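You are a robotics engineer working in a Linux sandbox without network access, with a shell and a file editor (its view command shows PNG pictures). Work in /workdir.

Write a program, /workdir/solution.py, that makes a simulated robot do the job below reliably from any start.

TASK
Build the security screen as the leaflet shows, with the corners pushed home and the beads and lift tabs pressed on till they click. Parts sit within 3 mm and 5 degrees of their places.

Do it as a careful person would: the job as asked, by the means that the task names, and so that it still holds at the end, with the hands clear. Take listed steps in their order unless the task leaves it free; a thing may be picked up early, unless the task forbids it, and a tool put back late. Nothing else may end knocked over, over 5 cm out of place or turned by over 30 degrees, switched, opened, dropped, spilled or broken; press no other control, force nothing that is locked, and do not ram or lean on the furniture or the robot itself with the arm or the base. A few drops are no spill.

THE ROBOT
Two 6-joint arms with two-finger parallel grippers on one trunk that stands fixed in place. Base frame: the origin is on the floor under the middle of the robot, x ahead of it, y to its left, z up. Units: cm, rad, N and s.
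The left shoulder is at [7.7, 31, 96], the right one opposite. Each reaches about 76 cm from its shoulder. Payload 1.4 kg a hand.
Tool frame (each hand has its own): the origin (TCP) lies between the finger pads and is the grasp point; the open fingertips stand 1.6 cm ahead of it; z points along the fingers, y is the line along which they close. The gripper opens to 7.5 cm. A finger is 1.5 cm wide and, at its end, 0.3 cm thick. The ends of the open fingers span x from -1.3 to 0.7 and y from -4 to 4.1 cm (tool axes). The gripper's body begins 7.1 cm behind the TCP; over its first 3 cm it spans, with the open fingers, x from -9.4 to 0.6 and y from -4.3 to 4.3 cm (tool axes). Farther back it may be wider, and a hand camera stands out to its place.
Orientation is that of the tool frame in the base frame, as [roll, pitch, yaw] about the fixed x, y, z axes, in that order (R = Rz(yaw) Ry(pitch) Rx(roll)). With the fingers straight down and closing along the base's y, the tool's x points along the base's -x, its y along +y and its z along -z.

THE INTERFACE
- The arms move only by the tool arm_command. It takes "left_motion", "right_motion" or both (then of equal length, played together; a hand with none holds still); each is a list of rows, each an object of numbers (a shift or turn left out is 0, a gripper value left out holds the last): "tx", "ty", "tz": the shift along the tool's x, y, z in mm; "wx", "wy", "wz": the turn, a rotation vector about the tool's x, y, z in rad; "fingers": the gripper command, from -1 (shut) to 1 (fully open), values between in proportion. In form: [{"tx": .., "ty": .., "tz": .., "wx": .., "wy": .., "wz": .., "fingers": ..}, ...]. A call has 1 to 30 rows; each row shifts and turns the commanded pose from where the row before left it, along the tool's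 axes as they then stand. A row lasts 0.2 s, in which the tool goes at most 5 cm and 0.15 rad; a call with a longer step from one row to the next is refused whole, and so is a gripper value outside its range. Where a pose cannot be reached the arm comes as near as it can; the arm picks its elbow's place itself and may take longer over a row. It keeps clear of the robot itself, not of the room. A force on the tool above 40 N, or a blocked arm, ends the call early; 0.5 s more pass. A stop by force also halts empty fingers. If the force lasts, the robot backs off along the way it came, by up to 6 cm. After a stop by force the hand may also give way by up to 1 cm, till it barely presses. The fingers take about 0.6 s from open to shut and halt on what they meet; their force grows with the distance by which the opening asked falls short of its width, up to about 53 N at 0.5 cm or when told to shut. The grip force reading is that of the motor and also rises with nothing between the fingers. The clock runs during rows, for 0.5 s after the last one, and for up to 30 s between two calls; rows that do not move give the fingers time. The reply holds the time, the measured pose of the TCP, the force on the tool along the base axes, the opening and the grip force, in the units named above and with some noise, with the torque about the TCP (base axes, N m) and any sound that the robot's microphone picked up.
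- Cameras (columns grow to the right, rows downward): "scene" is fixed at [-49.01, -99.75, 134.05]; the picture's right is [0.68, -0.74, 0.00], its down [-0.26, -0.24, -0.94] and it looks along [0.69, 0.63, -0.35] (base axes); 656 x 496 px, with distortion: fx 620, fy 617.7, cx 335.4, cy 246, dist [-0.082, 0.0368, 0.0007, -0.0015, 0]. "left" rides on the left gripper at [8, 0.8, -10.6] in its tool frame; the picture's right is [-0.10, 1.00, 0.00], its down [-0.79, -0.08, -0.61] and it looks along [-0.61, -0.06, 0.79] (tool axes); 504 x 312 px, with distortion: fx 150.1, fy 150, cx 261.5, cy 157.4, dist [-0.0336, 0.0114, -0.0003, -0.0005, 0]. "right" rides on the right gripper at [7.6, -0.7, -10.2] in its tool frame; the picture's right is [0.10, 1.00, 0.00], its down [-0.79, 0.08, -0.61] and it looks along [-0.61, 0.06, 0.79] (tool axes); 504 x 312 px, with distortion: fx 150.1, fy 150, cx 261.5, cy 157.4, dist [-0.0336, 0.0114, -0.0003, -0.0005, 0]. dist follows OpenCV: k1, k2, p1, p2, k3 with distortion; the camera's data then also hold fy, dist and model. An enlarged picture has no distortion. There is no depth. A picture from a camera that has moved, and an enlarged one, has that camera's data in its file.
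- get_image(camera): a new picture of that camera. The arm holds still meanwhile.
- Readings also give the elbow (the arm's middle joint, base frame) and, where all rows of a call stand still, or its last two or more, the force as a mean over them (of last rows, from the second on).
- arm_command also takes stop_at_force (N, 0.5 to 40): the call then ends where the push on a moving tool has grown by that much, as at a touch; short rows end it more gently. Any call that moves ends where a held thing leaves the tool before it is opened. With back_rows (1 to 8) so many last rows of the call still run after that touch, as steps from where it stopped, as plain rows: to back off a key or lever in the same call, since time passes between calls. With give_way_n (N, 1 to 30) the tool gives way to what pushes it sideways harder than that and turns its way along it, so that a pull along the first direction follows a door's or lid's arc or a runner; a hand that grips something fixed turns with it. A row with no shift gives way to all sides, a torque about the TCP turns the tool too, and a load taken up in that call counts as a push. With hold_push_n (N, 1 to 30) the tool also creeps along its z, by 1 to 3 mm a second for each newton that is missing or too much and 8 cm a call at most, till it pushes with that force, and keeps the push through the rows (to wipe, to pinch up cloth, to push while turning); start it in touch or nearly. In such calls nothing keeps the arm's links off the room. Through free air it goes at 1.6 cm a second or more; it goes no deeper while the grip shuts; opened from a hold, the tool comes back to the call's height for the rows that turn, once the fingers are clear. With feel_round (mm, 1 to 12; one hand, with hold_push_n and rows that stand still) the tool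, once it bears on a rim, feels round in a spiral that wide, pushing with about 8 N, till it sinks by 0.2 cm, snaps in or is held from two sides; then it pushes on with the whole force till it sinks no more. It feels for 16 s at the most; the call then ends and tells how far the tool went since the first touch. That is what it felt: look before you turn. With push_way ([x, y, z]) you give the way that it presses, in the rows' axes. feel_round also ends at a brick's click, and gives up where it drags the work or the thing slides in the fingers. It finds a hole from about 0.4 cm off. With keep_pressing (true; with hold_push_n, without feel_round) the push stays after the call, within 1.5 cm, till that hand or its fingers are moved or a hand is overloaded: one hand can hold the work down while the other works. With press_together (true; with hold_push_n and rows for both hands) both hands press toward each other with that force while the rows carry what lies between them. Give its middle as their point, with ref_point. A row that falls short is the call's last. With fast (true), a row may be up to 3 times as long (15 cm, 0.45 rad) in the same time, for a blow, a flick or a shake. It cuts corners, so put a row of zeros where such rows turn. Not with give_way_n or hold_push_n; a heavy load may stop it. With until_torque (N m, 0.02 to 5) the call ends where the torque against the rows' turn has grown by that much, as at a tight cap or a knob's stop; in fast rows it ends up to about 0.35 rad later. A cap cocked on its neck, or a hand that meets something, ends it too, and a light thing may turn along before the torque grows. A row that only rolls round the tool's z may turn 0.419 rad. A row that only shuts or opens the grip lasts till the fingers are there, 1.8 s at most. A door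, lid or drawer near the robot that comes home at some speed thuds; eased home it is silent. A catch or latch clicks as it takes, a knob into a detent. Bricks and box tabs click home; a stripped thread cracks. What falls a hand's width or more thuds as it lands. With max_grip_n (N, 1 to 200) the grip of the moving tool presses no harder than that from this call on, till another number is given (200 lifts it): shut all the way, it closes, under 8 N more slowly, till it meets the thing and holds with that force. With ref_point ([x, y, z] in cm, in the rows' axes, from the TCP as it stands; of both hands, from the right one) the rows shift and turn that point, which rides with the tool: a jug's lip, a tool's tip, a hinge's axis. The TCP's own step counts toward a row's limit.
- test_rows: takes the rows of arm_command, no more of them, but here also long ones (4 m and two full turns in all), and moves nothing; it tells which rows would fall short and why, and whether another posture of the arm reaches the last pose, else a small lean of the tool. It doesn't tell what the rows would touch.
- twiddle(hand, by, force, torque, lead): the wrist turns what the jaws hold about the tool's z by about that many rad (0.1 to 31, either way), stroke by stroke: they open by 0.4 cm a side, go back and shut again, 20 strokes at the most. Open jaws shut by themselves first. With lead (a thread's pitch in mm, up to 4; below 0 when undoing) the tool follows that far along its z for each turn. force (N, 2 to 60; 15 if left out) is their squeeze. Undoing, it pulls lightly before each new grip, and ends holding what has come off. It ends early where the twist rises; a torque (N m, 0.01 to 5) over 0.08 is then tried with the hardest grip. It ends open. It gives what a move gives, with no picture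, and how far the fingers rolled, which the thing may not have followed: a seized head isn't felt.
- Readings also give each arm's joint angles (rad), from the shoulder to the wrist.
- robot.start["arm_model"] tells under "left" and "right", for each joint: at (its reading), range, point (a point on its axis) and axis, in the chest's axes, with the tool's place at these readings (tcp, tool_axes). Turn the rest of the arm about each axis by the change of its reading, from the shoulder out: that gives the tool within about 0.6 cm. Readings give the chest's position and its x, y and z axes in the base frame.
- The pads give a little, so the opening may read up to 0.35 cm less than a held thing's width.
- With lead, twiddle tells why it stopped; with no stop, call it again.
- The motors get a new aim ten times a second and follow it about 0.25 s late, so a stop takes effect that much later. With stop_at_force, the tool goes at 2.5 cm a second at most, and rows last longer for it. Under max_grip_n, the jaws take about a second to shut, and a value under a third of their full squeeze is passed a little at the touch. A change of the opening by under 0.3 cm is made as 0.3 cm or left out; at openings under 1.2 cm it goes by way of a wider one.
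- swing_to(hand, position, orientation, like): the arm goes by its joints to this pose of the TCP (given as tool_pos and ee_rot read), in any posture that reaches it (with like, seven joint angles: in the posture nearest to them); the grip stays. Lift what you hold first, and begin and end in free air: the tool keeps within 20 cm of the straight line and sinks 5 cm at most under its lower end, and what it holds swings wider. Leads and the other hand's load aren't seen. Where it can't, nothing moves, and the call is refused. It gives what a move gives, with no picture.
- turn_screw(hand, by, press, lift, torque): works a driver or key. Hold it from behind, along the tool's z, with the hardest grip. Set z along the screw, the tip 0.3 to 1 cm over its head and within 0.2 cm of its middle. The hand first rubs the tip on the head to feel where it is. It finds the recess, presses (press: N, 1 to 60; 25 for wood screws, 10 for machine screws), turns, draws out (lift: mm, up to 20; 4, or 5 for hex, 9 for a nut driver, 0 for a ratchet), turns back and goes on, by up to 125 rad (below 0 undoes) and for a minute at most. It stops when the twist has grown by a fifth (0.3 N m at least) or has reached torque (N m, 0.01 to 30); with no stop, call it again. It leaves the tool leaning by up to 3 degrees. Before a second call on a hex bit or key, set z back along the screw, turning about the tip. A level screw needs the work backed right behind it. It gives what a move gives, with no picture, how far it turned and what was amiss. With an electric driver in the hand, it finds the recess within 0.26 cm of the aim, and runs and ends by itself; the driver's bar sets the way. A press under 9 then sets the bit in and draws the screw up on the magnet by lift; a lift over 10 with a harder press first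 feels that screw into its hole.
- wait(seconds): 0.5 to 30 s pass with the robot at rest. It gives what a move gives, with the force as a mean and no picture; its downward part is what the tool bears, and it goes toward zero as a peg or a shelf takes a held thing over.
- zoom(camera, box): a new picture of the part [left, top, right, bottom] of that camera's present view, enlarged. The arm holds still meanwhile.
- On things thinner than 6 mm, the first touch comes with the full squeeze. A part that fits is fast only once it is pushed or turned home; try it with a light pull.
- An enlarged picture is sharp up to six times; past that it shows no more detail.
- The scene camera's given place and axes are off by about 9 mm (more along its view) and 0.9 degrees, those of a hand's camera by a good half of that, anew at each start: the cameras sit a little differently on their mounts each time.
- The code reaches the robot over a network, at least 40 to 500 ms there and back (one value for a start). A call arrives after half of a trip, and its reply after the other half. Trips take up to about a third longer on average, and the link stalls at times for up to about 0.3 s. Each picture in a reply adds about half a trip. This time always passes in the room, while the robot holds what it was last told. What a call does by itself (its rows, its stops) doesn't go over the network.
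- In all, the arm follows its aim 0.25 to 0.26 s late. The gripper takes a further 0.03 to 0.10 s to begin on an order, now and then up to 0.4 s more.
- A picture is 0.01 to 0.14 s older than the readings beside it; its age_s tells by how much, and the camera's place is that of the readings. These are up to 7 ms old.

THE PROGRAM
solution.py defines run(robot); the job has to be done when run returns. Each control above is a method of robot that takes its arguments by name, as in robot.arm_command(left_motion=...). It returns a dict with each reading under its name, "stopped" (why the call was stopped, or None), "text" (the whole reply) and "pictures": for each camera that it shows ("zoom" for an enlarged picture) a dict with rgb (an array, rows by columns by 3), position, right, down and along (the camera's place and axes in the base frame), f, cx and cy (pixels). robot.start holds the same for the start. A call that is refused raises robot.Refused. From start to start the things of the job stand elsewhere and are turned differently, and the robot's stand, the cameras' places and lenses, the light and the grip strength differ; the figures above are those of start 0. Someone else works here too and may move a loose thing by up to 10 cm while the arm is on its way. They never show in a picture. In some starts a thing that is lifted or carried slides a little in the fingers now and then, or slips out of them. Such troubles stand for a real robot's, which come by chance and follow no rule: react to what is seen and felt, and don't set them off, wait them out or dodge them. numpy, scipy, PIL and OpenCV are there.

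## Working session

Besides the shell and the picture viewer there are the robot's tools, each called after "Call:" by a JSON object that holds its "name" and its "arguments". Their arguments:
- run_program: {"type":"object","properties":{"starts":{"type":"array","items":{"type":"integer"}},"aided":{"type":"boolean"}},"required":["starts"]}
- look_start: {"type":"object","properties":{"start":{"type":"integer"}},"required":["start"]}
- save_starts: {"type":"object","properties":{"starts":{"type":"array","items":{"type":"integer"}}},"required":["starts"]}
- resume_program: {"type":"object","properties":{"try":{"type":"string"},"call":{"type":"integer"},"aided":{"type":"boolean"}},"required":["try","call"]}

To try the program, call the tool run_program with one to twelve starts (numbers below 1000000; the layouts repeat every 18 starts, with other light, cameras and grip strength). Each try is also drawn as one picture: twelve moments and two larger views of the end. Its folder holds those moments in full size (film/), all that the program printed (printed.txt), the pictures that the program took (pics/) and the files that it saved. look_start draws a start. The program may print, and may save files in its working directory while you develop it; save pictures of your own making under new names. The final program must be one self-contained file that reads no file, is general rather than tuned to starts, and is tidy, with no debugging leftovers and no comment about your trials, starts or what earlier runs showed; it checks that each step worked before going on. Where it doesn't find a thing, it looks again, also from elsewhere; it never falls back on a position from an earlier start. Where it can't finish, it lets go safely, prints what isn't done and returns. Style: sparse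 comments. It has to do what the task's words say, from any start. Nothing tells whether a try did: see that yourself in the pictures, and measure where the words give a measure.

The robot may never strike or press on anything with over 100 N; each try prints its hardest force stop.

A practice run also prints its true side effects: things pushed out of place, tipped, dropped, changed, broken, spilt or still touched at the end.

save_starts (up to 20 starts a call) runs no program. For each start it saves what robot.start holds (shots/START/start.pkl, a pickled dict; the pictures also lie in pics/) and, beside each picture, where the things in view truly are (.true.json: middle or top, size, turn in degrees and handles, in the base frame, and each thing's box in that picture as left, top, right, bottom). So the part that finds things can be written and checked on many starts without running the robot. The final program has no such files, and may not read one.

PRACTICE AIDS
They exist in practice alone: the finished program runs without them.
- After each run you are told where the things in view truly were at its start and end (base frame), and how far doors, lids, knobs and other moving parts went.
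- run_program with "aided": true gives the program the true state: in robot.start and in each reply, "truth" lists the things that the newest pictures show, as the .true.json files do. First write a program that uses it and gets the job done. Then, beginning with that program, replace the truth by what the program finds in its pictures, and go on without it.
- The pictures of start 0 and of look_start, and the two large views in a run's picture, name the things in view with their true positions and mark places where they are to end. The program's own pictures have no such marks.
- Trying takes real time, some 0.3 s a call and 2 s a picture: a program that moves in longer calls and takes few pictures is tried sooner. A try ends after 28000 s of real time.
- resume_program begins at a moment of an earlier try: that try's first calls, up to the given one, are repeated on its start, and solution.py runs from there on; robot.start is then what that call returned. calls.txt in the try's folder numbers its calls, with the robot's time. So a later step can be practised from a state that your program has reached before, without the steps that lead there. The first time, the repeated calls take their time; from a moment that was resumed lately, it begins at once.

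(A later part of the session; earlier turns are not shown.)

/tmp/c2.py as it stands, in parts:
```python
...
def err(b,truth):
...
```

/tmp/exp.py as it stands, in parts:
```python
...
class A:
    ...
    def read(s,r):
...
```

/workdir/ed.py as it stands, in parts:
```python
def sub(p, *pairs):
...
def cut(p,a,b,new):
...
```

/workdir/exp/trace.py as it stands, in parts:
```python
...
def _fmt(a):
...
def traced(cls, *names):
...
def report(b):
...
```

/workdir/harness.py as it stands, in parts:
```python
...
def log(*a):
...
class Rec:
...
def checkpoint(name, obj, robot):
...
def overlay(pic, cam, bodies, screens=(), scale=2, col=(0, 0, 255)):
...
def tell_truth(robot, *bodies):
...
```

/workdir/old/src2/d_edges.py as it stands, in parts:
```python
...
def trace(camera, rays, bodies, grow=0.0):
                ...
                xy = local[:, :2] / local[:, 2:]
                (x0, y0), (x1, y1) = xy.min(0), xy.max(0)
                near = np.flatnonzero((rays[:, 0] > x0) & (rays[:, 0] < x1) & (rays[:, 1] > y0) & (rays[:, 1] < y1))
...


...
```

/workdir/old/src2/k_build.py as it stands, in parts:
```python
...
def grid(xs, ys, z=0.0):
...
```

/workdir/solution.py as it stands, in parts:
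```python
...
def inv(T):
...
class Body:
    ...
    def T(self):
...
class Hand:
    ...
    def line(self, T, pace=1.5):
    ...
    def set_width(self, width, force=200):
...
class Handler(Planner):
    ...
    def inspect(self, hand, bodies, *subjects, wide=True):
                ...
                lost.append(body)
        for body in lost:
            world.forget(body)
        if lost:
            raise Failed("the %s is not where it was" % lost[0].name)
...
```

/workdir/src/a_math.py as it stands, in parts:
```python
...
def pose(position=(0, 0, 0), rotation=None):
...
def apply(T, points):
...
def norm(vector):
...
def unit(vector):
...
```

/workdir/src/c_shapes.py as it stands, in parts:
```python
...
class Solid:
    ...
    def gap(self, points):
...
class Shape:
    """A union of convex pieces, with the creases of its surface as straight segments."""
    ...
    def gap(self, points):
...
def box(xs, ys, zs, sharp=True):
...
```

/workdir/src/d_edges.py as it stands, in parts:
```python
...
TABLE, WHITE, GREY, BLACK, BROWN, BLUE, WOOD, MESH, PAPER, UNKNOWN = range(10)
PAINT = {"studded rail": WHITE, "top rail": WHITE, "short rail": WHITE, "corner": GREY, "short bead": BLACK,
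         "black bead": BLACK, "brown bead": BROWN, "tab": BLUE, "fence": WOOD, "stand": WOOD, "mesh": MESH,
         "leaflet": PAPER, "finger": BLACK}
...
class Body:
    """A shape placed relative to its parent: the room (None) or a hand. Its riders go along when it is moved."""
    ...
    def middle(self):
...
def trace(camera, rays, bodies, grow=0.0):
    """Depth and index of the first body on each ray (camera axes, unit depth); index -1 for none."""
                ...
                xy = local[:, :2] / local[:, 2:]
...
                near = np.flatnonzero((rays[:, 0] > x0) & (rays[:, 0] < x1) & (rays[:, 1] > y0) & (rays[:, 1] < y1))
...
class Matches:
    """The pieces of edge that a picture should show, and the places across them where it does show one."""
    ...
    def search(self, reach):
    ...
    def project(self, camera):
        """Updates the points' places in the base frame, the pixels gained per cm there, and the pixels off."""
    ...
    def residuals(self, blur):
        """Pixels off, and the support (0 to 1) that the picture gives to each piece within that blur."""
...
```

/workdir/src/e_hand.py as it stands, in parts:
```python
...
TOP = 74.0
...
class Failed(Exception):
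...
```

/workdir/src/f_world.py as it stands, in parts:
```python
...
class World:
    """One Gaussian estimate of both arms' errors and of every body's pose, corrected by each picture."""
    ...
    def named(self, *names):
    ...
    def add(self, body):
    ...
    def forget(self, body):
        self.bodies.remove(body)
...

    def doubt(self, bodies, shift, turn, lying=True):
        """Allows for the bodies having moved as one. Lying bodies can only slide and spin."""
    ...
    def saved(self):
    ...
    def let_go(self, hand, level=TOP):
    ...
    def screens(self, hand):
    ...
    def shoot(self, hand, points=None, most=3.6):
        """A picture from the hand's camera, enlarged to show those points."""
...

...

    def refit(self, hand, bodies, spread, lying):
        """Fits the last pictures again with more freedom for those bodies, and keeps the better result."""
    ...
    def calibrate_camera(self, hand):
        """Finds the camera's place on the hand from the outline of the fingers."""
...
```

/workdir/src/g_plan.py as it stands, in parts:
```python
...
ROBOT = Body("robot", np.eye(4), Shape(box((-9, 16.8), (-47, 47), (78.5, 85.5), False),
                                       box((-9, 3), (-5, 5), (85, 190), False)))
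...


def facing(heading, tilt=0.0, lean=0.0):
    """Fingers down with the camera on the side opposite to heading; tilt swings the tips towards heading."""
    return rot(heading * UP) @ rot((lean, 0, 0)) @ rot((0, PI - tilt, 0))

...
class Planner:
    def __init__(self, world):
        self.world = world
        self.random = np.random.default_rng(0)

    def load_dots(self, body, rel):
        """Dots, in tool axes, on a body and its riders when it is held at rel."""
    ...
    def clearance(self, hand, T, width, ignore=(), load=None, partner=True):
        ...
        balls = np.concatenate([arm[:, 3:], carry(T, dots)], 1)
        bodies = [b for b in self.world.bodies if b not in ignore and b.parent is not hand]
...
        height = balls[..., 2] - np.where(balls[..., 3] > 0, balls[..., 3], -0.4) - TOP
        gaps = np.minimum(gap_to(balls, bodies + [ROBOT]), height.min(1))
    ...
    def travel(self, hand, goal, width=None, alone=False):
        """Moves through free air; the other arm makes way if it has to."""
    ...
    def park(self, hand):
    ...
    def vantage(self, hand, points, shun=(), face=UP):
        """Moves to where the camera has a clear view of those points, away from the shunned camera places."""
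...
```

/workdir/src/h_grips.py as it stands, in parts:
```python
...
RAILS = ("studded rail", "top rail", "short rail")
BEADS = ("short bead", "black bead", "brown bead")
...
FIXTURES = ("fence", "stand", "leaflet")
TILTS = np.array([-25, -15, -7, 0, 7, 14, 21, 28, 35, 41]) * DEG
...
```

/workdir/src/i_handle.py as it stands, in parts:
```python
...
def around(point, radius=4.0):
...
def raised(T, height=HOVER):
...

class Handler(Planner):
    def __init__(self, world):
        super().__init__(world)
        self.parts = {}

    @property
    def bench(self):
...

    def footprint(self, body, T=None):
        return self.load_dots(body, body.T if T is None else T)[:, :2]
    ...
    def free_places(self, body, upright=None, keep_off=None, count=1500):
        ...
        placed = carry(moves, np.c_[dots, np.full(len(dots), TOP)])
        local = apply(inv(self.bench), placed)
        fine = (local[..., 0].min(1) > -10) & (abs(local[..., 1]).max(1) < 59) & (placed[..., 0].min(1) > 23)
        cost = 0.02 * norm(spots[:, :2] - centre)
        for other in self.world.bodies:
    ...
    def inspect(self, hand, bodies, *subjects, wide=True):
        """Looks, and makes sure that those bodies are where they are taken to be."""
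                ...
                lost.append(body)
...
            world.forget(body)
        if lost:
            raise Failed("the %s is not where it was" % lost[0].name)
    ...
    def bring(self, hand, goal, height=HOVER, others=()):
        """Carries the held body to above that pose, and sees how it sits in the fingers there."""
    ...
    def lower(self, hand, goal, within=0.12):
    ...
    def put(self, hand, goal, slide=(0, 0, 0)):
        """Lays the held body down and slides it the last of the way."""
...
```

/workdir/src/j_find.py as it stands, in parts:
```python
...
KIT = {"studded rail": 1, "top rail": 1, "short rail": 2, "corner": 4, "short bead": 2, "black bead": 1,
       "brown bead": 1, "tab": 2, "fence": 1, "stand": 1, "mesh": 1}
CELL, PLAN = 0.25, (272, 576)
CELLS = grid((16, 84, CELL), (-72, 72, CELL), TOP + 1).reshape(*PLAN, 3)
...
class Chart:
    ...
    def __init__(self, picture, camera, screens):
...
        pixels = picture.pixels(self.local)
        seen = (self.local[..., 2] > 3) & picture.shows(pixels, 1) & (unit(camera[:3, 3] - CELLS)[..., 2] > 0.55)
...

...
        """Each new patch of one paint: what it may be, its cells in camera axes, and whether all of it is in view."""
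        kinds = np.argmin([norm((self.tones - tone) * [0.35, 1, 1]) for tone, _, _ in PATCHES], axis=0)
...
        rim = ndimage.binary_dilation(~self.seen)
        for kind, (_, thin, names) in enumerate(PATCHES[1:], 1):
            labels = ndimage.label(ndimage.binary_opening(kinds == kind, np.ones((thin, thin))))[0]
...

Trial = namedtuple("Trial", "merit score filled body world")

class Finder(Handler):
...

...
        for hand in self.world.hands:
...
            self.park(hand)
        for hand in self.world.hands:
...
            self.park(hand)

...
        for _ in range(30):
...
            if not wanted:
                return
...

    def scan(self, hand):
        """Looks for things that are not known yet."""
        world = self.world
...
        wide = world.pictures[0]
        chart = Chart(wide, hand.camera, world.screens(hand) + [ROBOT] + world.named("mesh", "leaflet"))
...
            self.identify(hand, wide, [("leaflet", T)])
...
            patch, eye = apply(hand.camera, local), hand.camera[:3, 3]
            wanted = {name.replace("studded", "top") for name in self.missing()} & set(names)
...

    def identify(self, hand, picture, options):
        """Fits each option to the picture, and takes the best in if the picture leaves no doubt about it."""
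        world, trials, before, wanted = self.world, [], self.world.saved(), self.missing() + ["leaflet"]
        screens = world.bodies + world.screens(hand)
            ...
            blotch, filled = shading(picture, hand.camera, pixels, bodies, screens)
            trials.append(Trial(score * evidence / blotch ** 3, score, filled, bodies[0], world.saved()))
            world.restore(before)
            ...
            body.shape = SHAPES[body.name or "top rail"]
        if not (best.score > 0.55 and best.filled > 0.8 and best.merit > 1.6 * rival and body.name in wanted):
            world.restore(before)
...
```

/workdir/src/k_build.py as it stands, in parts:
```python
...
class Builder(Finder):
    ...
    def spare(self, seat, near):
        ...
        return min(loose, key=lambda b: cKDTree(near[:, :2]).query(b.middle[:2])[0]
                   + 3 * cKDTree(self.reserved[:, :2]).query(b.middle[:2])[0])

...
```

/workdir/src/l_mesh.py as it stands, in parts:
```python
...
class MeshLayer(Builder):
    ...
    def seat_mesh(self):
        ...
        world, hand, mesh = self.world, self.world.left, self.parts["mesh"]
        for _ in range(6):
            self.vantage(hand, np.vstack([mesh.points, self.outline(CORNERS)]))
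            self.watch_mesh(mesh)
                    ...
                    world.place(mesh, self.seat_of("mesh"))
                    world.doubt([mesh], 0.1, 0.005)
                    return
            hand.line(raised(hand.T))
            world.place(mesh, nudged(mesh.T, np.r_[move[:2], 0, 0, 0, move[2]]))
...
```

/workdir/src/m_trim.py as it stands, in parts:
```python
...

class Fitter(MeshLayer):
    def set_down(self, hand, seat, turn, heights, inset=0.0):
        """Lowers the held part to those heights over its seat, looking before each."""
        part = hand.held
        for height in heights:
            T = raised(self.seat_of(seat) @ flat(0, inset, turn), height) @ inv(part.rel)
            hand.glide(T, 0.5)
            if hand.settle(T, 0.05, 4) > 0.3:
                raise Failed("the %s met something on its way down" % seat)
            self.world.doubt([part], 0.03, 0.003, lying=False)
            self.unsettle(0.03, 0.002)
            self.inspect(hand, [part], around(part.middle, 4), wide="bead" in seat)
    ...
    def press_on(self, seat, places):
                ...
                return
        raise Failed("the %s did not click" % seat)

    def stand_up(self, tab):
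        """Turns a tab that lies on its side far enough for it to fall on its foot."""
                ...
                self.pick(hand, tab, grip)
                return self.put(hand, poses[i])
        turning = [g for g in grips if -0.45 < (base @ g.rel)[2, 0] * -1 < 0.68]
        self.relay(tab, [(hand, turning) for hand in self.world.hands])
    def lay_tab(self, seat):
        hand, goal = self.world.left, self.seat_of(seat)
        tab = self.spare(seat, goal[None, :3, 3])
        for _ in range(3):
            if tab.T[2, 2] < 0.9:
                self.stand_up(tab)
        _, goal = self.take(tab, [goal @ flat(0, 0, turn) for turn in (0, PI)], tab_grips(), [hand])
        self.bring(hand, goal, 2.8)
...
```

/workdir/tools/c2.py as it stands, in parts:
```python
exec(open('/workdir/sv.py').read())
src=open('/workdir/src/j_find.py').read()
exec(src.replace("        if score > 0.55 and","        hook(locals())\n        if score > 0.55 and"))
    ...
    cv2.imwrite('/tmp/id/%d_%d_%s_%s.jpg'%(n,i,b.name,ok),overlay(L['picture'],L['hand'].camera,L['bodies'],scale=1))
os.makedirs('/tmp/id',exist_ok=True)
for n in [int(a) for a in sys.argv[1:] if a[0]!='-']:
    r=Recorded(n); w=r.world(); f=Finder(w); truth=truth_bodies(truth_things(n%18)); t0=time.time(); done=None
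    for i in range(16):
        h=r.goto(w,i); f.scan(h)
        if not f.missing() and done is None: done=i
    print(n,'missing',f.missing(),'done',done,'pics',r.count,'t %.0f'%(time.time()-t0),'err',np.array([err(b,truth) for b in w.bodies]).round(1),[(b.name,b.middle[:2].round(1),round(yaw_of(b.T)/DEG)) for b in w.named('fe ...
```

```bash
cd /workdir && cat > /tmp/p.py <<'E'
exec(open('ed.py').read())
sub('src/j_find.py',('"merit score filled body world evidence blotch"','"merit score filled body world"'),
("Trial(evidence / blotch ** 2, score, filled, bodies[0], world.saved(), evidence, blotch)","Trial(score * evidence / blotch ** 3, score, filled, bodies[0], world.saved())"),
("1.4 * rival","1.6 * rival"),
("""    def patches(self):
""","""    def patches(self, known):
"""),
("""axis=0) * self.seen
""","""axis=0)
        kinds *= self.seen
        kinds[kinds > 0] *= trace(self.camera, (self.local / self.local[..., 2:])[kinds > 0], known, 0.15)[1] < 0
"""),
('"""Each patch of one paint:','"""Each new patch of one paint:'),
("        self.local = apply(inv(camera), CELLS)\n","        self.camera, self.local = camera, apply(inv(camera), CELLS)\n"),
(', "mesh": 1, "leaflet": 1}',', "mesh": 1}'),
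("self.world.saved(), self.missing()","self.world.saved(), self.missing() + [\"leaflet\"]"))
cut('src/j_find.py',"    def scan(self, hand):","    def identify(",'''    def survey(self):
        """Looks the table over from above everything that may stand on it."""
        for hand in self.world.hands:
            self.world.calibrate_camera(hand)
            self.park(hand)
        for hand in self.world.hands:
            for (x, y, z), heading, tilt in LOOKOUTS:
                self.travel(hand, pose((x, y * hand.out, z), facing(heading * hand.out, tilt)))
                for body in self.world.bodies:
                    self.world.doubt([body], 0.15, 0.01)
                self.scan(hand)
            self.park(hand)

    def find_missing(self):
        """Follows up the leads on what is missing, and then searches the whole table."""
        world, visits = self.world, []
        for _ in range(30):
            wanted = {PAINT[name] for name in self.missing()}
            if not wanted:
                return
            spots = [(0, spot) for paint, spot in world.leads[::-1] if paint in wanted]
            spots += [(1.5, spot) for spot in grid((36, 61, 24), (-45, 46, 30), TOP)]
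            spot = min(spots, key=lambda s: s[0] + sum(norm(s[1] - visited) < 8 for visited, _ in visits))[1]
            eyes = [eye for visited, eye in visits if norm(spot - visited) < 8]
            hand = world.left if spot[1] + 15 * (len(eyes) % 3 - 3 * (len(eyes) % 3 == 2)) > 0 else world.right
            self.vantage(hand, around(spot, 5 if wanted == {BLUE} and not eyes else 15), eyes)
            self.scan(hand)
            visits.append((spot, hand.camera[:3, 3]))
        raise Failed("the %s can't be found" % self.missing()[0])

    def scan(self, hand):
        """Looks for things that are not known yet."""
        world = self.world
        self.inspect(hand, [])
        wide = world.pictures[0]
        chart = Chart(wide, hand.camera, world.screens(hand) + [ROBOT] + world.named("mesh", "leaflet"))
        if not world.named("leaflet") and (T := chart.leaflet()) is not None:
            self.identify(hand, wide, [("leaflet", T)])
        for names, local, whole in chart.patches(world.bodies):
            patch, eye = apply(hand.camera, local), hand.camera[:3, 3]
            wanted = {name.replace("studded", "top") for name in self.missing()} & set(names)
            if not wanted or (trace(hand.camera, local / local[:, 2:], world.bodies, 0.5)[1] < 0).mean() < 0.6:
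                continue
            count = len(world.bodies)
            if whole and (world.named("stand") or "short bead" not in names) and (options := guesses(names, patch, eye)):
                self.identify(hand, world.shoot(hand, np.vstack([patch, around(patch.mean(0), 6)]), 4), options)
            if len(world.bodies) == count:
                world.leads += [(PAINT[name], patch.mean(0)) for name in wanted]
            for body in world.bodies[count:]:
                world.leads = [lead for lead in world.leads if body.shape.gap(apply(inv(body.T), lead[1])) > 2]

''')
sub('src/f_world.py',("self.leads.append(body.middle)","self.leads.append((body.paint, body.middle))"),
("""    def refit(self""",'''    def strays(self, hand):
        """The bodies of which the last wide picture shows little where it should show their outline."""
        matches = Matches(self.pictures[0], hand.camera, self.bodies, self.screens(hand) + [ROBOT])
        support = matches.search(5).project(hand.camera).residuals(np.hypot(matches.floor, 0.2 * norm(matches.gain)))[1]
        weight = matches.weight * matches.outline * (unit(hand.camera[:3, 3] - matches.world)[:, 2] > 0.4)
        shown, due = (np.bincount(matches.owner, weight * share, len(self.bodies)) for share in (support, 1))
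        return [body for body, some, most in zip(self.bodies, shown, due) if some < 0.35 * most - 0.6]

    def refit(self'''))
sub('src/i_handle.py',("""        for body in lost:
            world.forget(body)
""","""        strays = world.strays(hand) if wide and world.bodies else []
        for body in lost + [b for b in strays if b not in [*bodies, *self.parts.values()] and b.name in LOOSE]:
            world.forget(body)
"""),("""class Handler(Planner):
""","""class Handler(Planner):
    def __init__(self, world):
        super().__init__(world)
        self.parts = {}

"""))
sub('src/k_build.py',("""    def __init__(self, world):
        super().__init__(world)
        self.parts = {}

""",""))
sub('src/h_grips.py',('FIXTURES =','LOOSE = RAILS + BEADS + ("corner", "tab")\nFIXTURES ='))
sub('src/g_plan.py',("""

def facing(""","""UNSEEN = [Body("stand", ORIGIN, Shape(box((20, 99), (-80, 80), (70, 91.5), False))),
          Body("leaflet", ORIGIN, Shape(box((66, 99), (-45, 45), (70, 101), False)))]


def facing("""),("""b.parent is not hand]
""","""b.parent is not hand]
        bodies += [space for space in UNSEEN if not self.world.named(space.name)]
"""))
sub('src/d_edges.py',("(x0, y0), (x1, y1) = xy.min(0), xy.max(0)","spare = 2 * max(grow, 0) / local[:, 2].min()\n                (x0, y0), (x1, y1) = xy.min(0) - spare, xy.max(0) + spare"))
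sub('/tmp/c2.py',("[*range(8,16),*range(8)]","range(16)"),("h=r.goto(w,i); f.scan(h)\n        if","h=r.goto(w,i); [w.doubt([b],.15,.01) for b in w.bodies]; f.scan(h)\n        if"),
("os.makedirs(","_fg=World.forget\nWorld.forget=lambda s,b:(print('   FORGET',i,b.name,b.middle,'%.1f'%err(b,truth)),_fg(s,b))\nos.makedirs("),
("    if ALL:","    print('   leads',[(p,*x[:2].round().tolist()) for p,x in w.leads if p in [PAINT[m] for m in f.missing()]],[t.middle[:2].round().tolist() for t in truth if t.name in f.missing()])\n    if ALL:"))
E
python3 /tmp/p.py && bash /tmp/both.sh
```

```text
   view 8 tab [ 55.94 -28.81] WRONG n 14 score 0.62 fill 0.97 merit 174.4 rival 161.3 
18 missing [] done 13 pics 34 t 17 err 0.2 [] [(40.4, -3.1, 90), (85.4, -10.6, 3)]
   leads [] []
   view 0 tab [34.82  1.63] WRONG n 16 score 0.81 fill 1.00 merit 921.0 rival 894.5 
19 missing ['short bead'] done None pics 37 t 17 err 0.2 [] [(40.1, 7.1, 90), (87.3, 14.7, -4)]
   leads [(3, 26.0, 47.0), (3, 26.0, 47.0), (3, 27.0, -13.0), (3, 27.0, -13.0), (3, 51.0, -4.0), (3, 51.0, -4.0), (3, 52.0, -7.0), (3, 52.0, -7.0), (3, 26.0, 24.0), (3, 26.0, 24.0), (3, 27.0, 32.0), (3, 27.0, 32.0), (3, 53.0, -3.0), (3, 53.0, -3.0), (3, 52.0, -10.0), (3, 52.0, -10.0), (3, 26.0, 9.0), (3, 26.0, 9.0), (3, 52.0, -10.0), (3, 52.0, -10.0), (3, 26.0, 35.0), (3, 26.0, 35.0), (3, 27.0, -19.0), (3, 27.0, -19.0), (3, 53.0, -5.0), (3, 53.0, -5.0), (3, 26.0, 9.0), (3, 26.0, 9.0), (3, 26.0, -43.0), (3, 26.0, -43.0), (3, 51.0, -18.0), (3, 51.0, -18.0), (3, 70.0, -31.0), (3, 70.0, -31.0), (3, 52.0, -15.0), (3, 73.0, -61.0), (3, 77.0, -57.0), (3, 52.0, -11.0), (3, 76.0, -56.0), (3, 26.0, -25.0), (3, 52.0, -13.0), (3, 52.0, -10.0), (3, 26.0, -12.0), (3, 52.0, -10.0), (3, 26.0, 13.0), (3, 52.0, -10.0), (3, 57.0, -55.0)] [[53.0, -10.0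], [66.0, -8.0]]
20 missing [] done 14 pics 34 t 17 err 0.4 [] [(35.0, 2.0, 90), (75.1, -3.9, 1)]
   leads [] []
21 missing [] done 11 pics 34 t 14 err 0.2 [] [(35.2, 7.2, -90), (80.0, 0.2, 6)]
   leads [] []
22 missing ['black bead'] done None pics 33 t 14 err 0.3 [] [(35.2, 2.1, 90), (79.7, -5.6, 7)]
   leads [(3, 19.0, 21.0), (3, 19.0, 21.0), (3, 59.0, 38.0), (3, 59.0, 38.0), (3, 47.0, 65.0), (3, 47.0, 65.0), (3, 65.0, 65.0), (3, 65.0, 65.0), (3, 67.0, 64.0), (3, 67.0, 64.0), (3, 64.0, 64.0), (3, 64.0, 64.0), (3, 20.0, 18.0), (3, 20.0, 18.0), (3, 73.0, 3.0), (3, 73.0, 3.0), (3, 20.0, 7.0), (3, 20.0, 7.0), (3, 26.0, -27.0), (3, 26.0, -27.0), (3, 72.0, 1.0), (3, 72.0, 1.0), (3, 19.0, 13.0), (3, 19.0, 13.0), (3, 26.0, -27.0), (3, 26.0, -27.0), (3, 19.0, -21.0), (3, 19.0, -21.0), (3, 26.0, -37.0), (3, 26.0, -37.0), (3, 26.0, -45.0), (3, 26.0, -45.0), (3, 70.0, -62.0), (3, 70.0, -62.0), (3, 20.0, -16.0), (3, 20.0, -16.0), (3, 27.0, -38.0), (3, 27.0, -38.0), (3, 20.0, -7.0), (3, 20.0, -7.0), (3, 19.0, -13.0), (3, 19.0, -13.0), (3, 26.0, -32.0), (3, 26.0, -32.0), (3, 49.0, -60.0)] [[27.0, -37.0]]
23 missing [] done 14 pics 38 t 17 err 0.2 [] [(35.2, 12.0, -90), (80.5, 15.3, 8)]
   leads [] []
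   FORGET 11 short rail [62.7  33.03 74.7 ] 0.4
24 missing ['short rail', 'black bead'] done None pics 33 t 15 err 0.2 [] [(35.2, -8.0, -90), (81.0, -13.1, -5)]
   leads [(3, 20.0, 20.0), (3, 20.0, 20.0), (1, 75.0, 7.0), (3, 20.0, 17.0), (3, 20.0, 17.0), (1, 74.0, -1.0), (1, 22.0, -17.0), (1, 75.0, 5.0), (3, 20.0, 6.0), (3, 20.0, 6.0), (1, 45.0, 57.0), (3, 19.0, 12.0), (3, 19.0, 12.0), (1, 70.0, -30.0), (3, 19.0, -21.0), (3, 19.0, -21.0), (3, 48.0, -71.0), (3, 48.0, -71.0), (3, 56.0, -56.0), (3, 56.0, -56.0), (1, 72.0, -27.0), (3, 57.0, -42.0), (3, 57.0, -42.0), (3, 49.0, -59.0), (3, 49.0, -59.0), (3, 60.0, -42.0), (3, 60.0, -42.0), (3, 73.0, -51.0), (3, 73.0, -51.0), (1, 63.0, 33.0), (3, 50.0, -40.0), (3, 50.0, -40.0), (3, 62.0, -42.0), (3, 62.0, -42.0), (3, 21.0, -19.0), (3, 21.0, -19.0), (3, 54.0, -41.0), (3, 63.0, -42.0), (3, 20.0, -7.0), (3, 19.0, -13.0), (3, 56.0, -41.0)] [[63.0, 33.0], [59.0, 18.0], [57.0, -41.0]]
   view 8 tab [ 63.99 -28.11] WRONG n 14 score 0.68 fill 0.95 merit 154.4 rival 138.9 
   view 11 black bead [49.01 -1.73] FALSE n 3 score 0.55 fill 0.98 merit 52.1 rival 48.4 
   view 13 black bead [49.37 -0.51] FALSE n 3 score 0.67 fill 0.88 merit 167.5 rival 148.3 
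25 missing [] done 15 pics 40 t 21 err 0.3 [] [(40.1, 2.0, 90), (83.9, -7.3, 7)]
   leads [] []
26 missing ['short bead', 'brown bead'] done None pics 34 t 14 err 0.2 [] [(40.4, -7.9, 90), (84.6, 2.9, -7)]
   leads [(4, 20.0, -5.0), (4, 23.0, 9.0), (4, 25.0, -3.0), (4, 42.0, 55.0), (4, 44.0, 56.0), (4, 64.0, 56.0), (4, 59.0, 56.0), (4, 26.0, 9.0), (4, 27.0, 18.0), (3, 26.0, 27.0), (3, 26.0, 27.0), (4, 26.0, -1.0), (3, 26.0, 8.0), (3, 26.0, 8.0), (4, 24.0, 26.0), (4, 42.0, 57.0), (4, 50.0, 55.0), (3, 27.0, 34.0), (3, 27.0, 34.0), (3, 69.0, 10.0), (3, 69.0, 10.0), (4, 43.0, -62.0), (3, 26.0, -4.0), (3, 26.0, -4.0), (3, 27.0, 6.0), (3, 27.0, 6.0), (3, 27.0, -50.0), (3, 27.0, -50.0), (3, 49.0, -54.0), (3, 49.0, -54.0), (4, 27.0, -42.0), (4, 33.0, -71.0), (4, 44.0, -62.0), (3, 56.0, -34.0), (3, 56.0, -34.0), (3, 46.0, -66.0), (3, 46.0, -66.0), (3, 57.0, -34.0), (3, 57.0, -34.0), (3, 66.0, -54.0), (3, 66.0, -54.0), (3, 60.0, -67.0), (3, 60.0, -67.0), (4, 44.0, -70.0), (3, 53.0, -34.0), (3, 53.0, -34.0), (4, 27.0, -38.0), (3, 27.0, -26.0), (3, 27.0, -26.0), (3, 56.0, -34.0), (3, 55.0, -34.0), (3, 57.0, -32.0), (3, 63.0, -31.0), (4, 27.0, -2.0), (3, 26.0, -11.0), (3, 59.0, -32.0), (3, 61.0, -31.0), (4, 24.0, -32.0), (4, 42.0, -61.0), (3, 27.0, 10.0), (3, 69.0, -9.0)] [[39.0, -27.0], [57.0, -33.0], [45.0, -61.0]]
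27 missing ['short bead'] done None pics 39 t 17 err 0.4 [] [(35.0, 12.3, 90), (80.6, 7.8, 1)]
   leads [(3, 18.0, 21.0), (3, 18.0, 21.0), (3, 49.0, -13.0), (3, 49.0, -13.0), (3, 19.0, 17.0), (3, 19.0, 17.0), (3, 53.0, -13.0), (3, 53.0, -13.0), (3, 20.0, 8.0), (3, 20.0, 8.0), (3, 53.0, -13.0), (3, 53.0, -13.0), (3, 19.0, 13.0), (3, 19.0, 13.0), (3, 19.0, -22.0), (3, 19.0, -22.0), (3, 49.0, -16.0), (3, 60.0, -13.0), (3, 56.0, -14.0), (3, 71.0, -58.0), (3, 61.0, -13.0), (3, 75.0, -54.0), (3, 53.0, -14.0), (3, 73.0, -52.0), (3, 21.0, -18.0), (3, 50.0, -15.0), (3, 60.0, -13.0), (3, 53.0, -14.0), (3, 19.0, -8.0), (3, 52.0, -14.0), (3, 19.0, -14.0), (3, 51.0, -14.0)] [[44.0, 1.0], [54.0, -13.0]]
28 missing [] done 15 pics 34 t 15 err 0.4 [] [(40.1, -3.0, -90), (84.2, -0.6, 4)]
   leads [] []
29 missing ['short bead', 'black bead'] done None pics 32 t 14 err 0.3 [] [(40.3, 1.9, 90), (86.9, 0.1, -2)]
   leads [(3, 27.0, 44.0), (3, 27.0, 44.0), (3, 27.0, -15.0), (3, 27.0, -15.0), (3, 26.0, 25.0), (3, 26.0, 25.0), (3, 26.0, 10.0), (3, 26.0, 10.0), (3, 26.0, 35.0), (3, 26.0, 35.0), (3, 27.0, -21.0), (3, 27.0, -21.0), (3, 70.0, 6.0), (3, 70.0, 6.0), (3, 26.0, 4.0), (3, 26.0, 4.0), (3, 26.0, 10.0), (3, 26.0, 10.0), (3, 39.0, -31.0), (3, 39.0, -31.0), (3, 48.0, -48.0), (3, 48.0, -48.0), (3, 63.0, -39.0), (3, 63.0, -39.0), (3, 43.0, -48.0), (3, 43.0, -48.0), (3, 52.0, -48.0), (3, 52.0, -48.0), (3, 53.0, -31.0), (3, 53.0, -31.0), (3, 74.0, -62.0), (3, 74.0, -62.0), (3, 52.0, -48.0), (3, 52.0, -48.0), (3, 54.0, -31.0), (3, 54.0, -31.0), (3, 26.0, -26.0), (3, 26.0, -26.0), (3, 41.0, -31.0), (3, 41.0, -31.0), (3, 53.0, -31.0), (3, 53.0, -31.0), (3, 26.0, -4.0), (3, 26.0, -4.0), (3, 22.0, -13.0), (3, 22.0, -13.0), (3, 40.0, -31.0), (3, 40.0, -31.0), (3, 55.0, -31.0), (3, 55.0, -31.0)] [[45.0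, -18.0], [49.0, -48.0], [47.0, -31.0]]
```

```bash
cd /workdir && cat > /tmp/p.py <<'E'
exec(open('ed.py').read())
cut('src/j_find.py',"    def find_missing(self):","    def scan(",'''    def find_missing(self):
        """Follows up the leads on what is missing, and then searches the whole table."""
        world, visits = self.world, []
        while wanted := {PAINT[name] for name in self.missing()}:
            if len(visits) == 30:
                raise Failed("the %s can't be found" % self.missing()[0])
            leads = np.reshape([spot for paint, spot in world.leads if paint in wanted], (-1, 3))
            if world.named("fence"):
                leads = leads[self.on_table(leads)]
            spots = np.vstack([leads, grid((36, 61, 24), (-45, 46, 30), TOP)])
            promise = (cdist(spots, leads) < 6) @ (0.97 ** np.arange(len(leads))[::-1]) + 0.1
            spot = spots[np.argmax(promise * 0.25 ** sum(norm(spots - visited) < 8 for visited, _ in visits))]
            eyes = [eye for visited, eye in visits if norm(spot - visited) < 8]
            hand = world.left if spot[1] > (0, -20, 20)[len(eyes) % 3] else world.right
            self.vantage(hand, np.vstack([leads[norm(leads - spot) < 10], around(spot, 12)]), eyes)
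            self.scan(hand)
            visits.append((spot, hand.camera[:3, 3]))
        world.leads = []

''')
sub('src/j_find.py',("""            if len(world.bodies) == count:
                world.leads += [(PAINT[name], patch.mean(0)) for name in wanted]
""","""            world.leads += [(paint, patch.mean(0)) for paint in {PAINT[name] for name in wanted}]
"""))
sub('src/f_world.py',("[:, 2] > 0.4)","[:, 2] > 0.55)"))
sub('src/i_handle.py',("""        local = apply(inv(self.bench), placed)
        fine = (local[..., 0].min(1) > -10) & (abs(local[..., 1]).max(1) < 59) & (placed[..., 0].min(1) > 23)
""","""        fine = self.on_table(placed).all(1)
"""),("""    def footprint(""","""    def on_table(self, points):
        return (abs(apply(inv(self.bench), points)[..., :2] - (14, 0)) < (24, 59)).all(-1)

    def footprint("""))
sub('src/m_trim.py',("""class Fitter(MeshLayer):
""","""class Fitter(MeshLayer):
    def clip_on(self, seat):
        for _ in range(3):
            if seat not in self.parts:
                (self.lay_bead if "bead" in seat else self.lay_tab)(seat)
            if self.parts[seat] in self.fast or self.press_on(seat, (0, -6, 6) if "bead" in seat else (0,)):
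                return self.fast.add(self.parts[seat])
            del self.parts[seat]
        raise Failed("the %s does not click" % seat)

"""),("""                return
        raise Failed("the %s did not click" % seat)
""","""                return True
        return False
"""),("""                return self.put(hand, poses[i])
""","""                self.bring(hand, poses[i])
                self.lower(hand, poses[i])
                hand.set_width(hand.width + 1.4)
                self.world.let_go(hand)
                return hand.line(raised(hand.T), 1.2)
"""),("""        tab = self.spare(seat, goal[None, :3, 3])
        for _ in range(3):
            if tab.T[2, 2] < 0.9:
                self.stand_up(tab)
""","""        for _ in range(5):
            self.world.forget(self.spare(seat, goal[None, :3, 3]))
            self.find_missing()
            tab = self.spare(seat, goal[None, :3, 3])
            if tab.T[2, 2] > 0.9:
                break
            self.stand_up(tab)
"""))
sub('src/k_build.py',("+ 3 * cKDTree(self.reserved[:, :2]).query(b.middle[:2])[0])","+ 3 * cKDTree(self.reserved[:, :2]).query(b.middle[:2])[0] - 300 * b.T[2, 2])"))
sub('src/i_handle.py',("        self.parts = {}\n","        self.parts, self.fast = {}, set()\n"))
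sub('src/l_mesh.py',("""        for _ in range(6):
            self.vantage(""","""        if mesh in self.fast:
            return
        for _ in range(6):
            self.vantage("""),("""0.1, 0.005)
                    return
""","""0.1, 0.005)
                    return self.fast.add(mesh)
"""))
open('src/n_job.py','a').write('''
    def steps(self):
        return [(self.lay_rail, "bottom rail"), *[(self.fit_corner, seat) for seat in CORNERS[:2]],
                (self.fit_side, "left rail"), (self.fit_side, "right rail"),
                (self.lay_rail, "top rail"), *[(self.fit_corner, seat) for seat in CORNERS[2:]],
                (self.fit_top,), (self.square_up,), (self.lay_mesh,), (self.seat_mesh,), (self.square_up,),
                *[(self.clip_on, seat) for seat in list(SEATS)[9:]], (self.square_up,)]
''')
E
python3 /tmp/p.py; cat > exp/steps.py <<'E'

def go(b, robot, first=0, last=99):
    fails = 0; i = first
    while i < min(last, len(b.steps())):
        f, *a = b.steps()[i]
        log('=== STEP', i, f.__name__, a, 'cpu %.0f' % time.process_time())
        try:
            b.find_missing(); f(*a); i += 1; report(b); checkpoint('s%d' % i, b, robot)
        except Failed as e:
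            log('FAILED', e); print('FAILED', i, e); fails += 1; checkpoint('fail', b, robot)
            if 'click' in str(e): i += 1; continue
            if fails > 5 or i in (10, 11): return
            try: b.recover()
            except Failed as e: log('RECOVER FAILED', e); b.recover()
            log('seats', list(b.parts)); i = 0

def run(robot):
    cv2.setNumThreads(1)
    robot = Rec(robot); b = Job(World(robot))
    try:
        b.survey(); b.find_missing(); checkpoint('found', b, robot)
        robot.get_image(camera='scene'); tell_truth(robot, *b.world.bodies)
        go(b, robot)
    except Exception: log(traceback.format_exc()); print(traceback.format_exc()[-300:]); checkpoint('crash', b, robot)
E
cat >> exp/trace.py <<'E'
traced(World, 'forget')
_ident = Finder.identify
def identify(self, hand, picture, options):
    n = len(self.world.bodies); _ident(self, hand, picture, options)
    log('   identify', sorted({o[0] for o in options}), options[0][1][:2, 3], '->', _fmt(self.world.bodies[n:]))
    if not globals().get('OFFLINE'): cv2.imwrite('ov/%04d_id.jpg' % Rec.n, overlay(picture, hand.camera, self.world.bodies, self.world.screens(hand), 1))
Finder.identify = identify
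os.makedirs('ov', exist_ok=True)
E
./build.sh harness.py exp/trace.py exp/steps.py; python3 -m pyflakes solution.py | head; python3 - <<'E'
import threadpoolctl
E
env | grep -i thread
```

```text
python3.13: No module named pyflakes
Traceback (most recent call last):
  File "<stdin>", line 1, in <module>
ModuleNotFoundError: No module named 'threadpoolctl'
```

Call:
{"name": "run_program", "arguments": {"starts": [38,39,40,41,42,44], "aided": true}}

```text
start 38: the program ran to its end; ended at 846 s after 960 calls; force stops 0; side effects: none; picture: runs/025_start38/film.png
truly, at the start (base frame, cm): studded bottom rail middle [40.6, 3.9, 74.9], turned -93.0 degrees; plain top rail middle [46.5, 14.6, 74.7], turned -87.0 degrees; security mesh panel middle [42.9, -38.7, 82.9], turned -1.0 degrees; short screen rail middle [63.3, 25.3, 74.7], turned 153.0 degrees; short screen rail middle [56.8, 8.2, 74.7], turned -75.0 degrees; screen corner stake middle [27.6, 2.0, 74.7], turned 25.0 degrees; screen corner stake middle [38.2, 28.9, 74.7], turned -174.0 degrees; screen corner stake middle [67.8, 35.7, 74.7], turned 166.0 degrees; screen corner stake middle [53.7, 44.3, 74.7], turned -127.0 degrees; short clamping bead middle [54.8, -2.6, 74.6], turned 176.0 degrees; short clamping bead middle [51.4, -21.0, 74.6], turned 9.0 degrees; long clamping bead middle [56.9, -32.4, 74.6], turned -2.0 degrees; long clamping bead middle [39.1, -12.2, 74.6], turned 170.0 degrees; lift tab middle [30.1, -18.6, 74.8], turned 44.0 degrees; lift tab middle [53.0, -13.5, 74.8], turned -47.0 degrees; slotted mesh stand middle [42.9, -39.0, 75.6], turned -91.0 degrees
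truly, at the end (base frame, cm): studded bottom rail middle [30.4, 31.8, 74.9], turned -89.0 degrees; plain top rail middle [48.4, 32.2, 74.7], turned 91.0 degrees; security mesh panel middle [39.0, 31.1, 74.9], turned 89.0 degrees; short screen rail middle [39.4, 46.8, 74.7], turned 178.0 degrees; short screen rail middle [39.7, 18.8, 74.7], turned -1.0 degrees; screen corner stake middle [31.7, 20.1, 74.7], turned 0.0 degrees; screen corner stake middle [47.2, 45.4, 74.7], turned 177.0 degrees; screen corner stake middle [47.6, 19.7, 74.7], turned 90.0 degrees; screen corner stake middle [31.4, 46.0, 74.7], turned -92.0 degrees; short clamping bead middle [54.8, -2.6, 74.6], turned 176.0 degrees; short clamping bead middle [51.4, -21.0, 74.6], turned 9.0 degrees; long clamping bead middle [56.9, -32.4, 74.6], turned -2.0 degrees; long clamping bead middle [39.1, -12.2, 74.6], turned 170.0 degrees; lift tab middle [30.1, -18.6, 74.8], turned 44.0 degrees; lift tab middle [53.0, -13.5, 74.8], turned -47.0 degrees; slotted mesh stand middle [42.9, -38.9, 75.6], turned -92.0 degrees
FAILED 11 the mesh does not drop into the frame

start 39: the program ran to its end; ended at 524 s after 573 calls; force stops 0; side effects: none; picture: runs/025_start39/film.png
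truly, at the start (base frame, cm): studded bottom rail middle [52.6, 13.7, 74.9], turned -152.0 degrees; plain top rail middle [28.6, 5.3, 74.7], turned -81.0 degrees; security mesh panel middle [52.2, -36.4, 82.9], turned 3.0 degrees; short screen rail middle [39.2, 32.3, 74.7], turned -129.0 degrees; short screen rail middle [44.2, 57.1, 74.7], turned -3.0 degrees; screen corner stake middle [44.7, 45.6, 74.7], turned -115.0 degrees; screen corner stake middle [59.3, 25.7, 74.7], turned -123.0 degrees; screen corner stake middle [35.8, 48.7, 74.7], turned -28.0 degrees; screen corner stake middle [68.8, 32.0, 74.7], turned 56.0 degrees; short clamping bead middle [57.0, -1.7, 74.6], turned 143.0 degrees; short clamping bead middle [54.8, -15.9, 74.6], turned -177.0 degrees; long clamping bead middle [47.5, -12.0, 74.6], turned 176.0 degrees; long clamping bead middle [42.3, -23.9, 74.6], turned 17.0 degrees; lift tab middle [24.9, -16.3, 74.8], turned -128.0 degrees; lift tab middle [40.7, -5.1, 74.8], turned -14.0 degrees; slotted mesh stand middle [52.2, -36.6, 75.6], turned -87.0 degrees
truly, at the end (base frame, cm): studded bottom rail middle [30.5, 35.8, 74.9], turned -88.0 degrees; plain top rail middle [51.6, 36.2, 74.7], turned 91.0 degrees; security mesh panel middle [52.2, -36.4, 82.9], turned 3.0 degrees; short screen rail middle [39.9, 23.7, 74.7], turned 2.0 degrees; short screen rail middle [38.9, 48.5, 74.7], turned -179.0 degrees; screen corner stake middle [31.2, 47.2, 74.7], turned -88.0 degrees; screen corner stake middle [32.1, 24.6, 74.7], turned 2.0 degrees; screen corner stake middle [50.2, 47.5, 74.7], turned -178.0 degrees; screen corner stake middle [68.8, 32.0, 74.7], turned 56.0 degrees; short clamping bead middle [57.0, -1.7, 74.6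], turned 143.0 degrees; short clamping bead middle [54.8, -15.9, 74.6], turned -177.0 degrees; long clamping bead middle [47.5, -12.0, 74.6], turned 176.0 degrees; long clamping bead middle [42.3, -23.9, 74.6], turned 17.0 degrees; lift tab middle [24.9, -16.3, 74.8], turned -128.0 degrees; lift tab middle [40.7, -5.1, 74.8], turned -14.0 degrees; slotted mesh stand middle [52.2, -36.6, 75.6], turned -87.0 degrees
FAILED 0 no free way for the left arm
FAILED 7 the corner can't be gripped where it lies
FAILED 7 the corner can't be gripped where it lies
FAILED 7 the corner can't be gripped where it lies
FAILED 7 the corner can't be gripped where it lies
FAILED 7 the corner can't be gripped where it lies

start 40: the program ran to its end; ended at 1457 s after 1161 calls; force stops 0; side effects: none; picture: runs/025_start40/film.png
truly, at the start (base frame, cm): studded bottom rail middle [57.4, 5.3, 74.9], turned -80.0 degrees; plain top rail middle [42.3, 12.0, 74.7], turned 95.0 degrees; security mesh panel middle [45.6, -35.8, 82.9], turned -9.0 degrees; short screen rail middle [32.7, 13.4, 74.7], turned -120.0 degrees; short screen rail middle [65.2, 26.5, 74.7], turned -15.0 degrees; screen corner stake middle [28.3, 29.3, 74.7], turned -77.0 degrees; screen corner stake middle [63.7, 38.2, 74.7], turned -67.0 degrees; screen corner stake middle [40.3, 40.8, 74.7], turned -11.0 degrees; screen corner stake middle [48.5, 53.7, 74.7], turned 74.0 degrees; short clamping bead middle [57.0, -17.7, 74.6], turned -4.0 degrees; short clamping bead middle [33.7, -13.2, 74.6], turned 27.0 degrees; long clamping bead middle [42.9, -27.2, 74.6], turned -5.0 degrees; long clamping bead middle [26.6, -36.9, 74.6], turned 89.0 degrees; lift tab middle [30.5, -35.6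, 74.8], turned 92.0 degrees; lift tab middle [45.1, -5.9, 74.8], turned -119.0 degrees; slotted mesh stand middle [45.6, -36.0, 75.6], turned -99.0 degrees
truly, at the end (base frame, cm): studded bottom rail middle [30.1, 31.2, 74.9], turned -90.0 degrees; plain top rail middle [47.9, 31.0, 74.7], turned 89.0 degrees; security mesh panel middle [39.1, 31.2, 74.4], turned 90.0 degrees; short screen rail middle [38.9, 18.7, 74.7], turned 0.0 degrees; short screen rail middle [39.1, 43.5, 74.7], turned 180.0 degrees; screen corner stake middle [47.0, 42.4, 74.7], turned 179.0 degrees; screen corner stake middle [46.7, 19.8, 74.7], turned 89.0 degrees; screen corner stake middle [31.3, 42.5, 74.7], turned -90.0 degrees; screen corner stake middle [31.1, 19.9, 74.7], turned 0.0 degrees; short clamping bead middle [57.0, -17.7, 74.6], turned -4.0 degrees; short clamping bead middle [39.1, 42.5, 75.1], turned 180.0 degrees; long clamping bead middle [42.9, -27.2, 74.6], turned -5.0 degrees; long clamping bead middle [26.6, -36.9, 74.6], turned 89.0 degrees; lift tab middle [30.5, -35.6, 74.8], turned 92.0 degrees; lift tab middle [45.1, -5.9, 74.8], turned -119.0 degrees; slotted mesh stand middle [45.6, -36.0, 75.6], turned -99.0 degrees
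FAILED 4 the short rail is not where it was
FAILED 4 the fingers met something at the short rail
FAILED 4 the short rail is not where it was
FAILED 12 the right arm was stopped
FAILED 9 the right arm was stopped
FAILED 13 no grip brings the short bead to its place

start 41: the program ran to its end; ended at 777 s after 671 calls; force stops 0; side effects: none; picture: runs/025_start41/film.png
truly, at the start (base frame, cm): studded bottom rail middle [49.3, 20.8, 74.9], turned -149.0 degrees; plain top rail middle [43.3, 35.1, 74.7], turned 1.0 degrees; security mesh panel middle [39.3, -30.1, 82.9], turned 13.0 degrees; short screen rail middle [55.9, 46.4, 74.7], turned 32.0 degrees; short screen rail middle [29.2, 23.3, 74.7], turned 93.0 degrees; screen corner stake middle [27.0, 42.1, 74.7], turned 157.0 degrees; screen corner stake middle [50.3, 62.3, 74.7], turned -31.0 degrees; screen corner stake middle [32.4, 58.7, 74.7], turned -128.0 degrees; screen corner stake middle [37.6, 46.7, 74.7], turned -137.0 degrees; short clamping bead middle [47.6, 3.3, 74.6], turned 132.0 degrees; short clamping bead middle [26.0, -6.4, 74.6], turned -92.0 degrees; long clamping bead middle [63.3, -15.8, 74.6], turned 3.0 degrees; long clamping bead middle [39.9, -13.0, 74.6], turned 19.0 degrees; lift tab middle [32.8, -4.8, 74.8], turned -115.0 degrees; lift tab middle [28.2, 7.4, 74.8], turned 110.0 degrees; slotted mesh stand middle [39.4, -30.3, 75.6], turned -77.0 degrees
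truly, at the end (base frame, cm): studded bottom rail middle [30.5, 41.2, 74.9], turned -90.0 degrees; plain top rail middle [48.3, 41.1, 74.7], turned 90.0 degrees; security mesh panel middle [39.3, -30.1, 82.9], turned 13.0 degrees; short screen rail middle [39.4, 53.6, 74.7], turned -180.0 degrees; short screen rail middle [39.3, 28.8, 74.7], turned 0.0 degrees; screen corner stake middle [47.1, 29.8, 74.7], turned 90.0 degrees; screen corner stake middle [31.5, 29.9, 74.7], turned 0.0 degrees; screen corner stake middle [31.6, 52.5, 74.7], turned -90.0 degrees; screen corner stake middle [47.2, 52.5, 74.7], turned 179.0 degrees; short clamping bead middle [47.6, 3.3, 74.6], turned 132.0 degrees; short clamping bead middle [26.0, -6.4, 74.6], turned -92.0 degrees; long clamping bead middle [63.3, -15.8, 74.6], turned 3.0 degrees; long clamping bead middle [39.9, -13.0, 74.6], turned 19.0 degrees; lift tab middle [32.8, -4.8, 74.8], turned -115.0 degrees; lift tab middle [28.2, 7.4, 74.8], turned 110.0 degrees
FAILED 10 no grip brings the mesh into the frame

start 42: the program ran to its end; ended at 1229 s after 1155 calls; force stops 0; side effects: none; picture: runs/025_start42/film.png
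truly, at the start (base frame, cm): studded bottom rail middle [54.5, -22.0, 74.9], turned 178.0 degrees; plain top rail middle [62.2, -7.1, 74.7], turned -77.0 degrees; security mesh panel middle [56.6, -49.3, 82.9], turned 12.0 degrees; short screen rail middle [63.0, 33.1, 74.7], turned -17.0 degrees; short screen rail middle [59.1, 17.5, 74.7], turned -133.0 degrees; screen corner stake middle [48.0, -12.5, 74.7], turned -15.0 degrees; screen corner stake middle [28.3, 15.5, 74.7], turned 116.0 degrees; screen corner stake middle [43.0, -1.9, 74.7], turned -142.0 degrees; screen corner stake middle [40.6, 11.2, 74.7], turned 175.0 degrees; short clamping bead middle [48.1, -28.5, 74.6], turned 4.0 degrees; short clamping bead middle [30.8, -28.2, 74.6], turned -129.0 degrees; long clamping bead middle [53.3, -33.9, 74.6], turned -2.0 degrees; long clamping bead middle [57.4, -41.2, 74.6], turned -9.0 degrees; lift tab middle [34.8, 5.3, 74.8], turned -88.0 degrees; lift tab middle [37.5, -44.5, 74.8], turned 43.0 degrees; slotted mesh stand middle [56.7, -49.5, 75.6], turned -78.0 degrees
truly, at the end (base frame, cm): studded bottom rail middle [29.9, 20.6, 74.9], turned -88.0 degrees; plain top rail middle [47.7, 21.1, 74.7], turned 92.0 degrees; security mesh panel middle [38.8, 20.9, 74.4], turned 92.0 degrees; short screen rail middle [39.2, 8.5, 74.7], turned 2.0 degrees; short screen rail middle [38.4, 33.3, 74.7], turned -178.0 degrees; screen corner stake middle [47.0, 9.8, 74.7], turned 92.0 degrees; screen corner stake middle [46.2, 32.4, 74.7], turned -178.0 degrees; screen corner stake middle [31.4, 9.3, 74.7], turned 1.0 degrees; screen corner stake middle [30.6, 32.0, 74.7], turned -88.0 degrees; short clamping bead middle [48.1, -28.5, 74.6], turned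 4.0 degrees; short clamping bead middle [30.8, -28.2, 74.6], turned -129.0 degrees; long clamping bead middle [53.3, -33.9, 74.6], turned -2.0 degrees; long clamping bead middle [57.4, -41.2, 74.6], turned -9.0 degrees; lift tab middle [26.5, -6.0, 74.8], turned -101.0 degrees; lift tab middle [37.5, -44.5, 74.8], turned 43.0 degrees
FAILED 0 the studded rail met something on its way down
FAILED 13 no grip brings the short bead to its place
FAILED 13 no grip brings the short bead to its place
FAILED 13 no grip brings the short bead to its place
FAILED 13 no grip brings the short bead to its place
FAILED 13 no grip brings the short bead to its place

start 44: the program ran to its end; ended at 345 s after 408 calls; force stops 0; side effects: none; picture: runs/025_start44/film.png
truly, at the start (base frame, cm): studded bottom rail middle [35.8, -1.2, 74.9], turned 93.0 degrees; plain top rail middle [63.0, -13.7, 74.7], turned -71.0 degrees; security mesh panel middle [50.3, -47.8, 82.9], turned -2.0 degrees; short screen rail middle [63.3, 16.2, 74.7], turned 107.0 degrees; short screen rail middle [42.6, 38.9, 74.7], turned 108.0 degrees; screen corner stake middle [45.3, 9.8, 74.7], turned 47.0 degrees; screen corner stake middle [52.4, -8.8, 74.7], turned 61.0 degrees; screen corner stake middle [53.6, 38.8, 74.7], turned -96.0 degrees; screen corner stake middle [37.8, 19.8, 74.7], turned 102.0 degrees; short clamping bead middle [38.6, -26.6, 74.6], turned -22.0 degrees; short clamping bead middle [56.7, -33.2, 74.6], turned 13.0 degrees; long clamping bead middle [45.4, -60.9, 74.6], turned -145.0 degrees; long clamping bead middle [58.5, -39.3, 74.6], turned -1.0 degrees; lift tab middle [33.0, -18.0, 74.8], turned 10.0 degrees; lift tab middle [44.3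, -34.1, 74.8], turned -56.0 degrees; slotted mesh stand middle [50.2, -48.0, 75.6], turned -92.0 degrees
truly, at the end (base frame, cm): studded bottom rail middle [32.8, 19.9, 74.9], turned -88.0 degrees; plain top rail middle [63.7, -13.9, 74.7], turned -70.0 degrees; security mesh panel middle [50.3, -47.8, 82.9], turned -2.0 degrees; short screen rail middle [42.2, 7.8, 74.7], turned 2.0 degrees; short screen rail middle [41.3, 32.7, 74.7], turned -178.0 degrees; screen corner stake middle [34.3, 8.6, 74.7], turned 2.0 degrees; screen corner stake middle [52.4, -8.8, 74.7], turned 61.0 degrees; screen corner stake middle [33.5, 31.2, 74.7], turned -88.0 degrees; screen corner stake middle [33.5, 45.8, 74.7], turned 71.0 degrees; short clamping bead middle [38.6, -26.6, 74.6], turned -22.0 degrees; short clamping bead middle [56.7, -33.2, 74.6], turned 13.0 degrees; long clamping bead middle [45.4, -60.9, 74.6], turned -145.0 degrees; long clamping bead middle [58.5, -39.3, 74.6], turned -1.0 degrees; lift tab middle [33.0, -18.0, 74.8], turned 10.0 degrees; lift tab middle [44.3, -34.1, 74.8], turned -56.0 degrees; slotted mesh stand middle [50.2, -48.0, 75.6], turned -92.0 degrees
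FAILED 5 the fingers met something at the top rail
FAILED 5 the top rail can't be gripped where it lies
FAILED 5 the top rail can't be gripped where it lies
FAILED 5 the top rail can't be gripped where it lies
FAILED 5 the top rail can't be gripped where it lies
FAILED 5 the top rail can't be gripped where it lies
```

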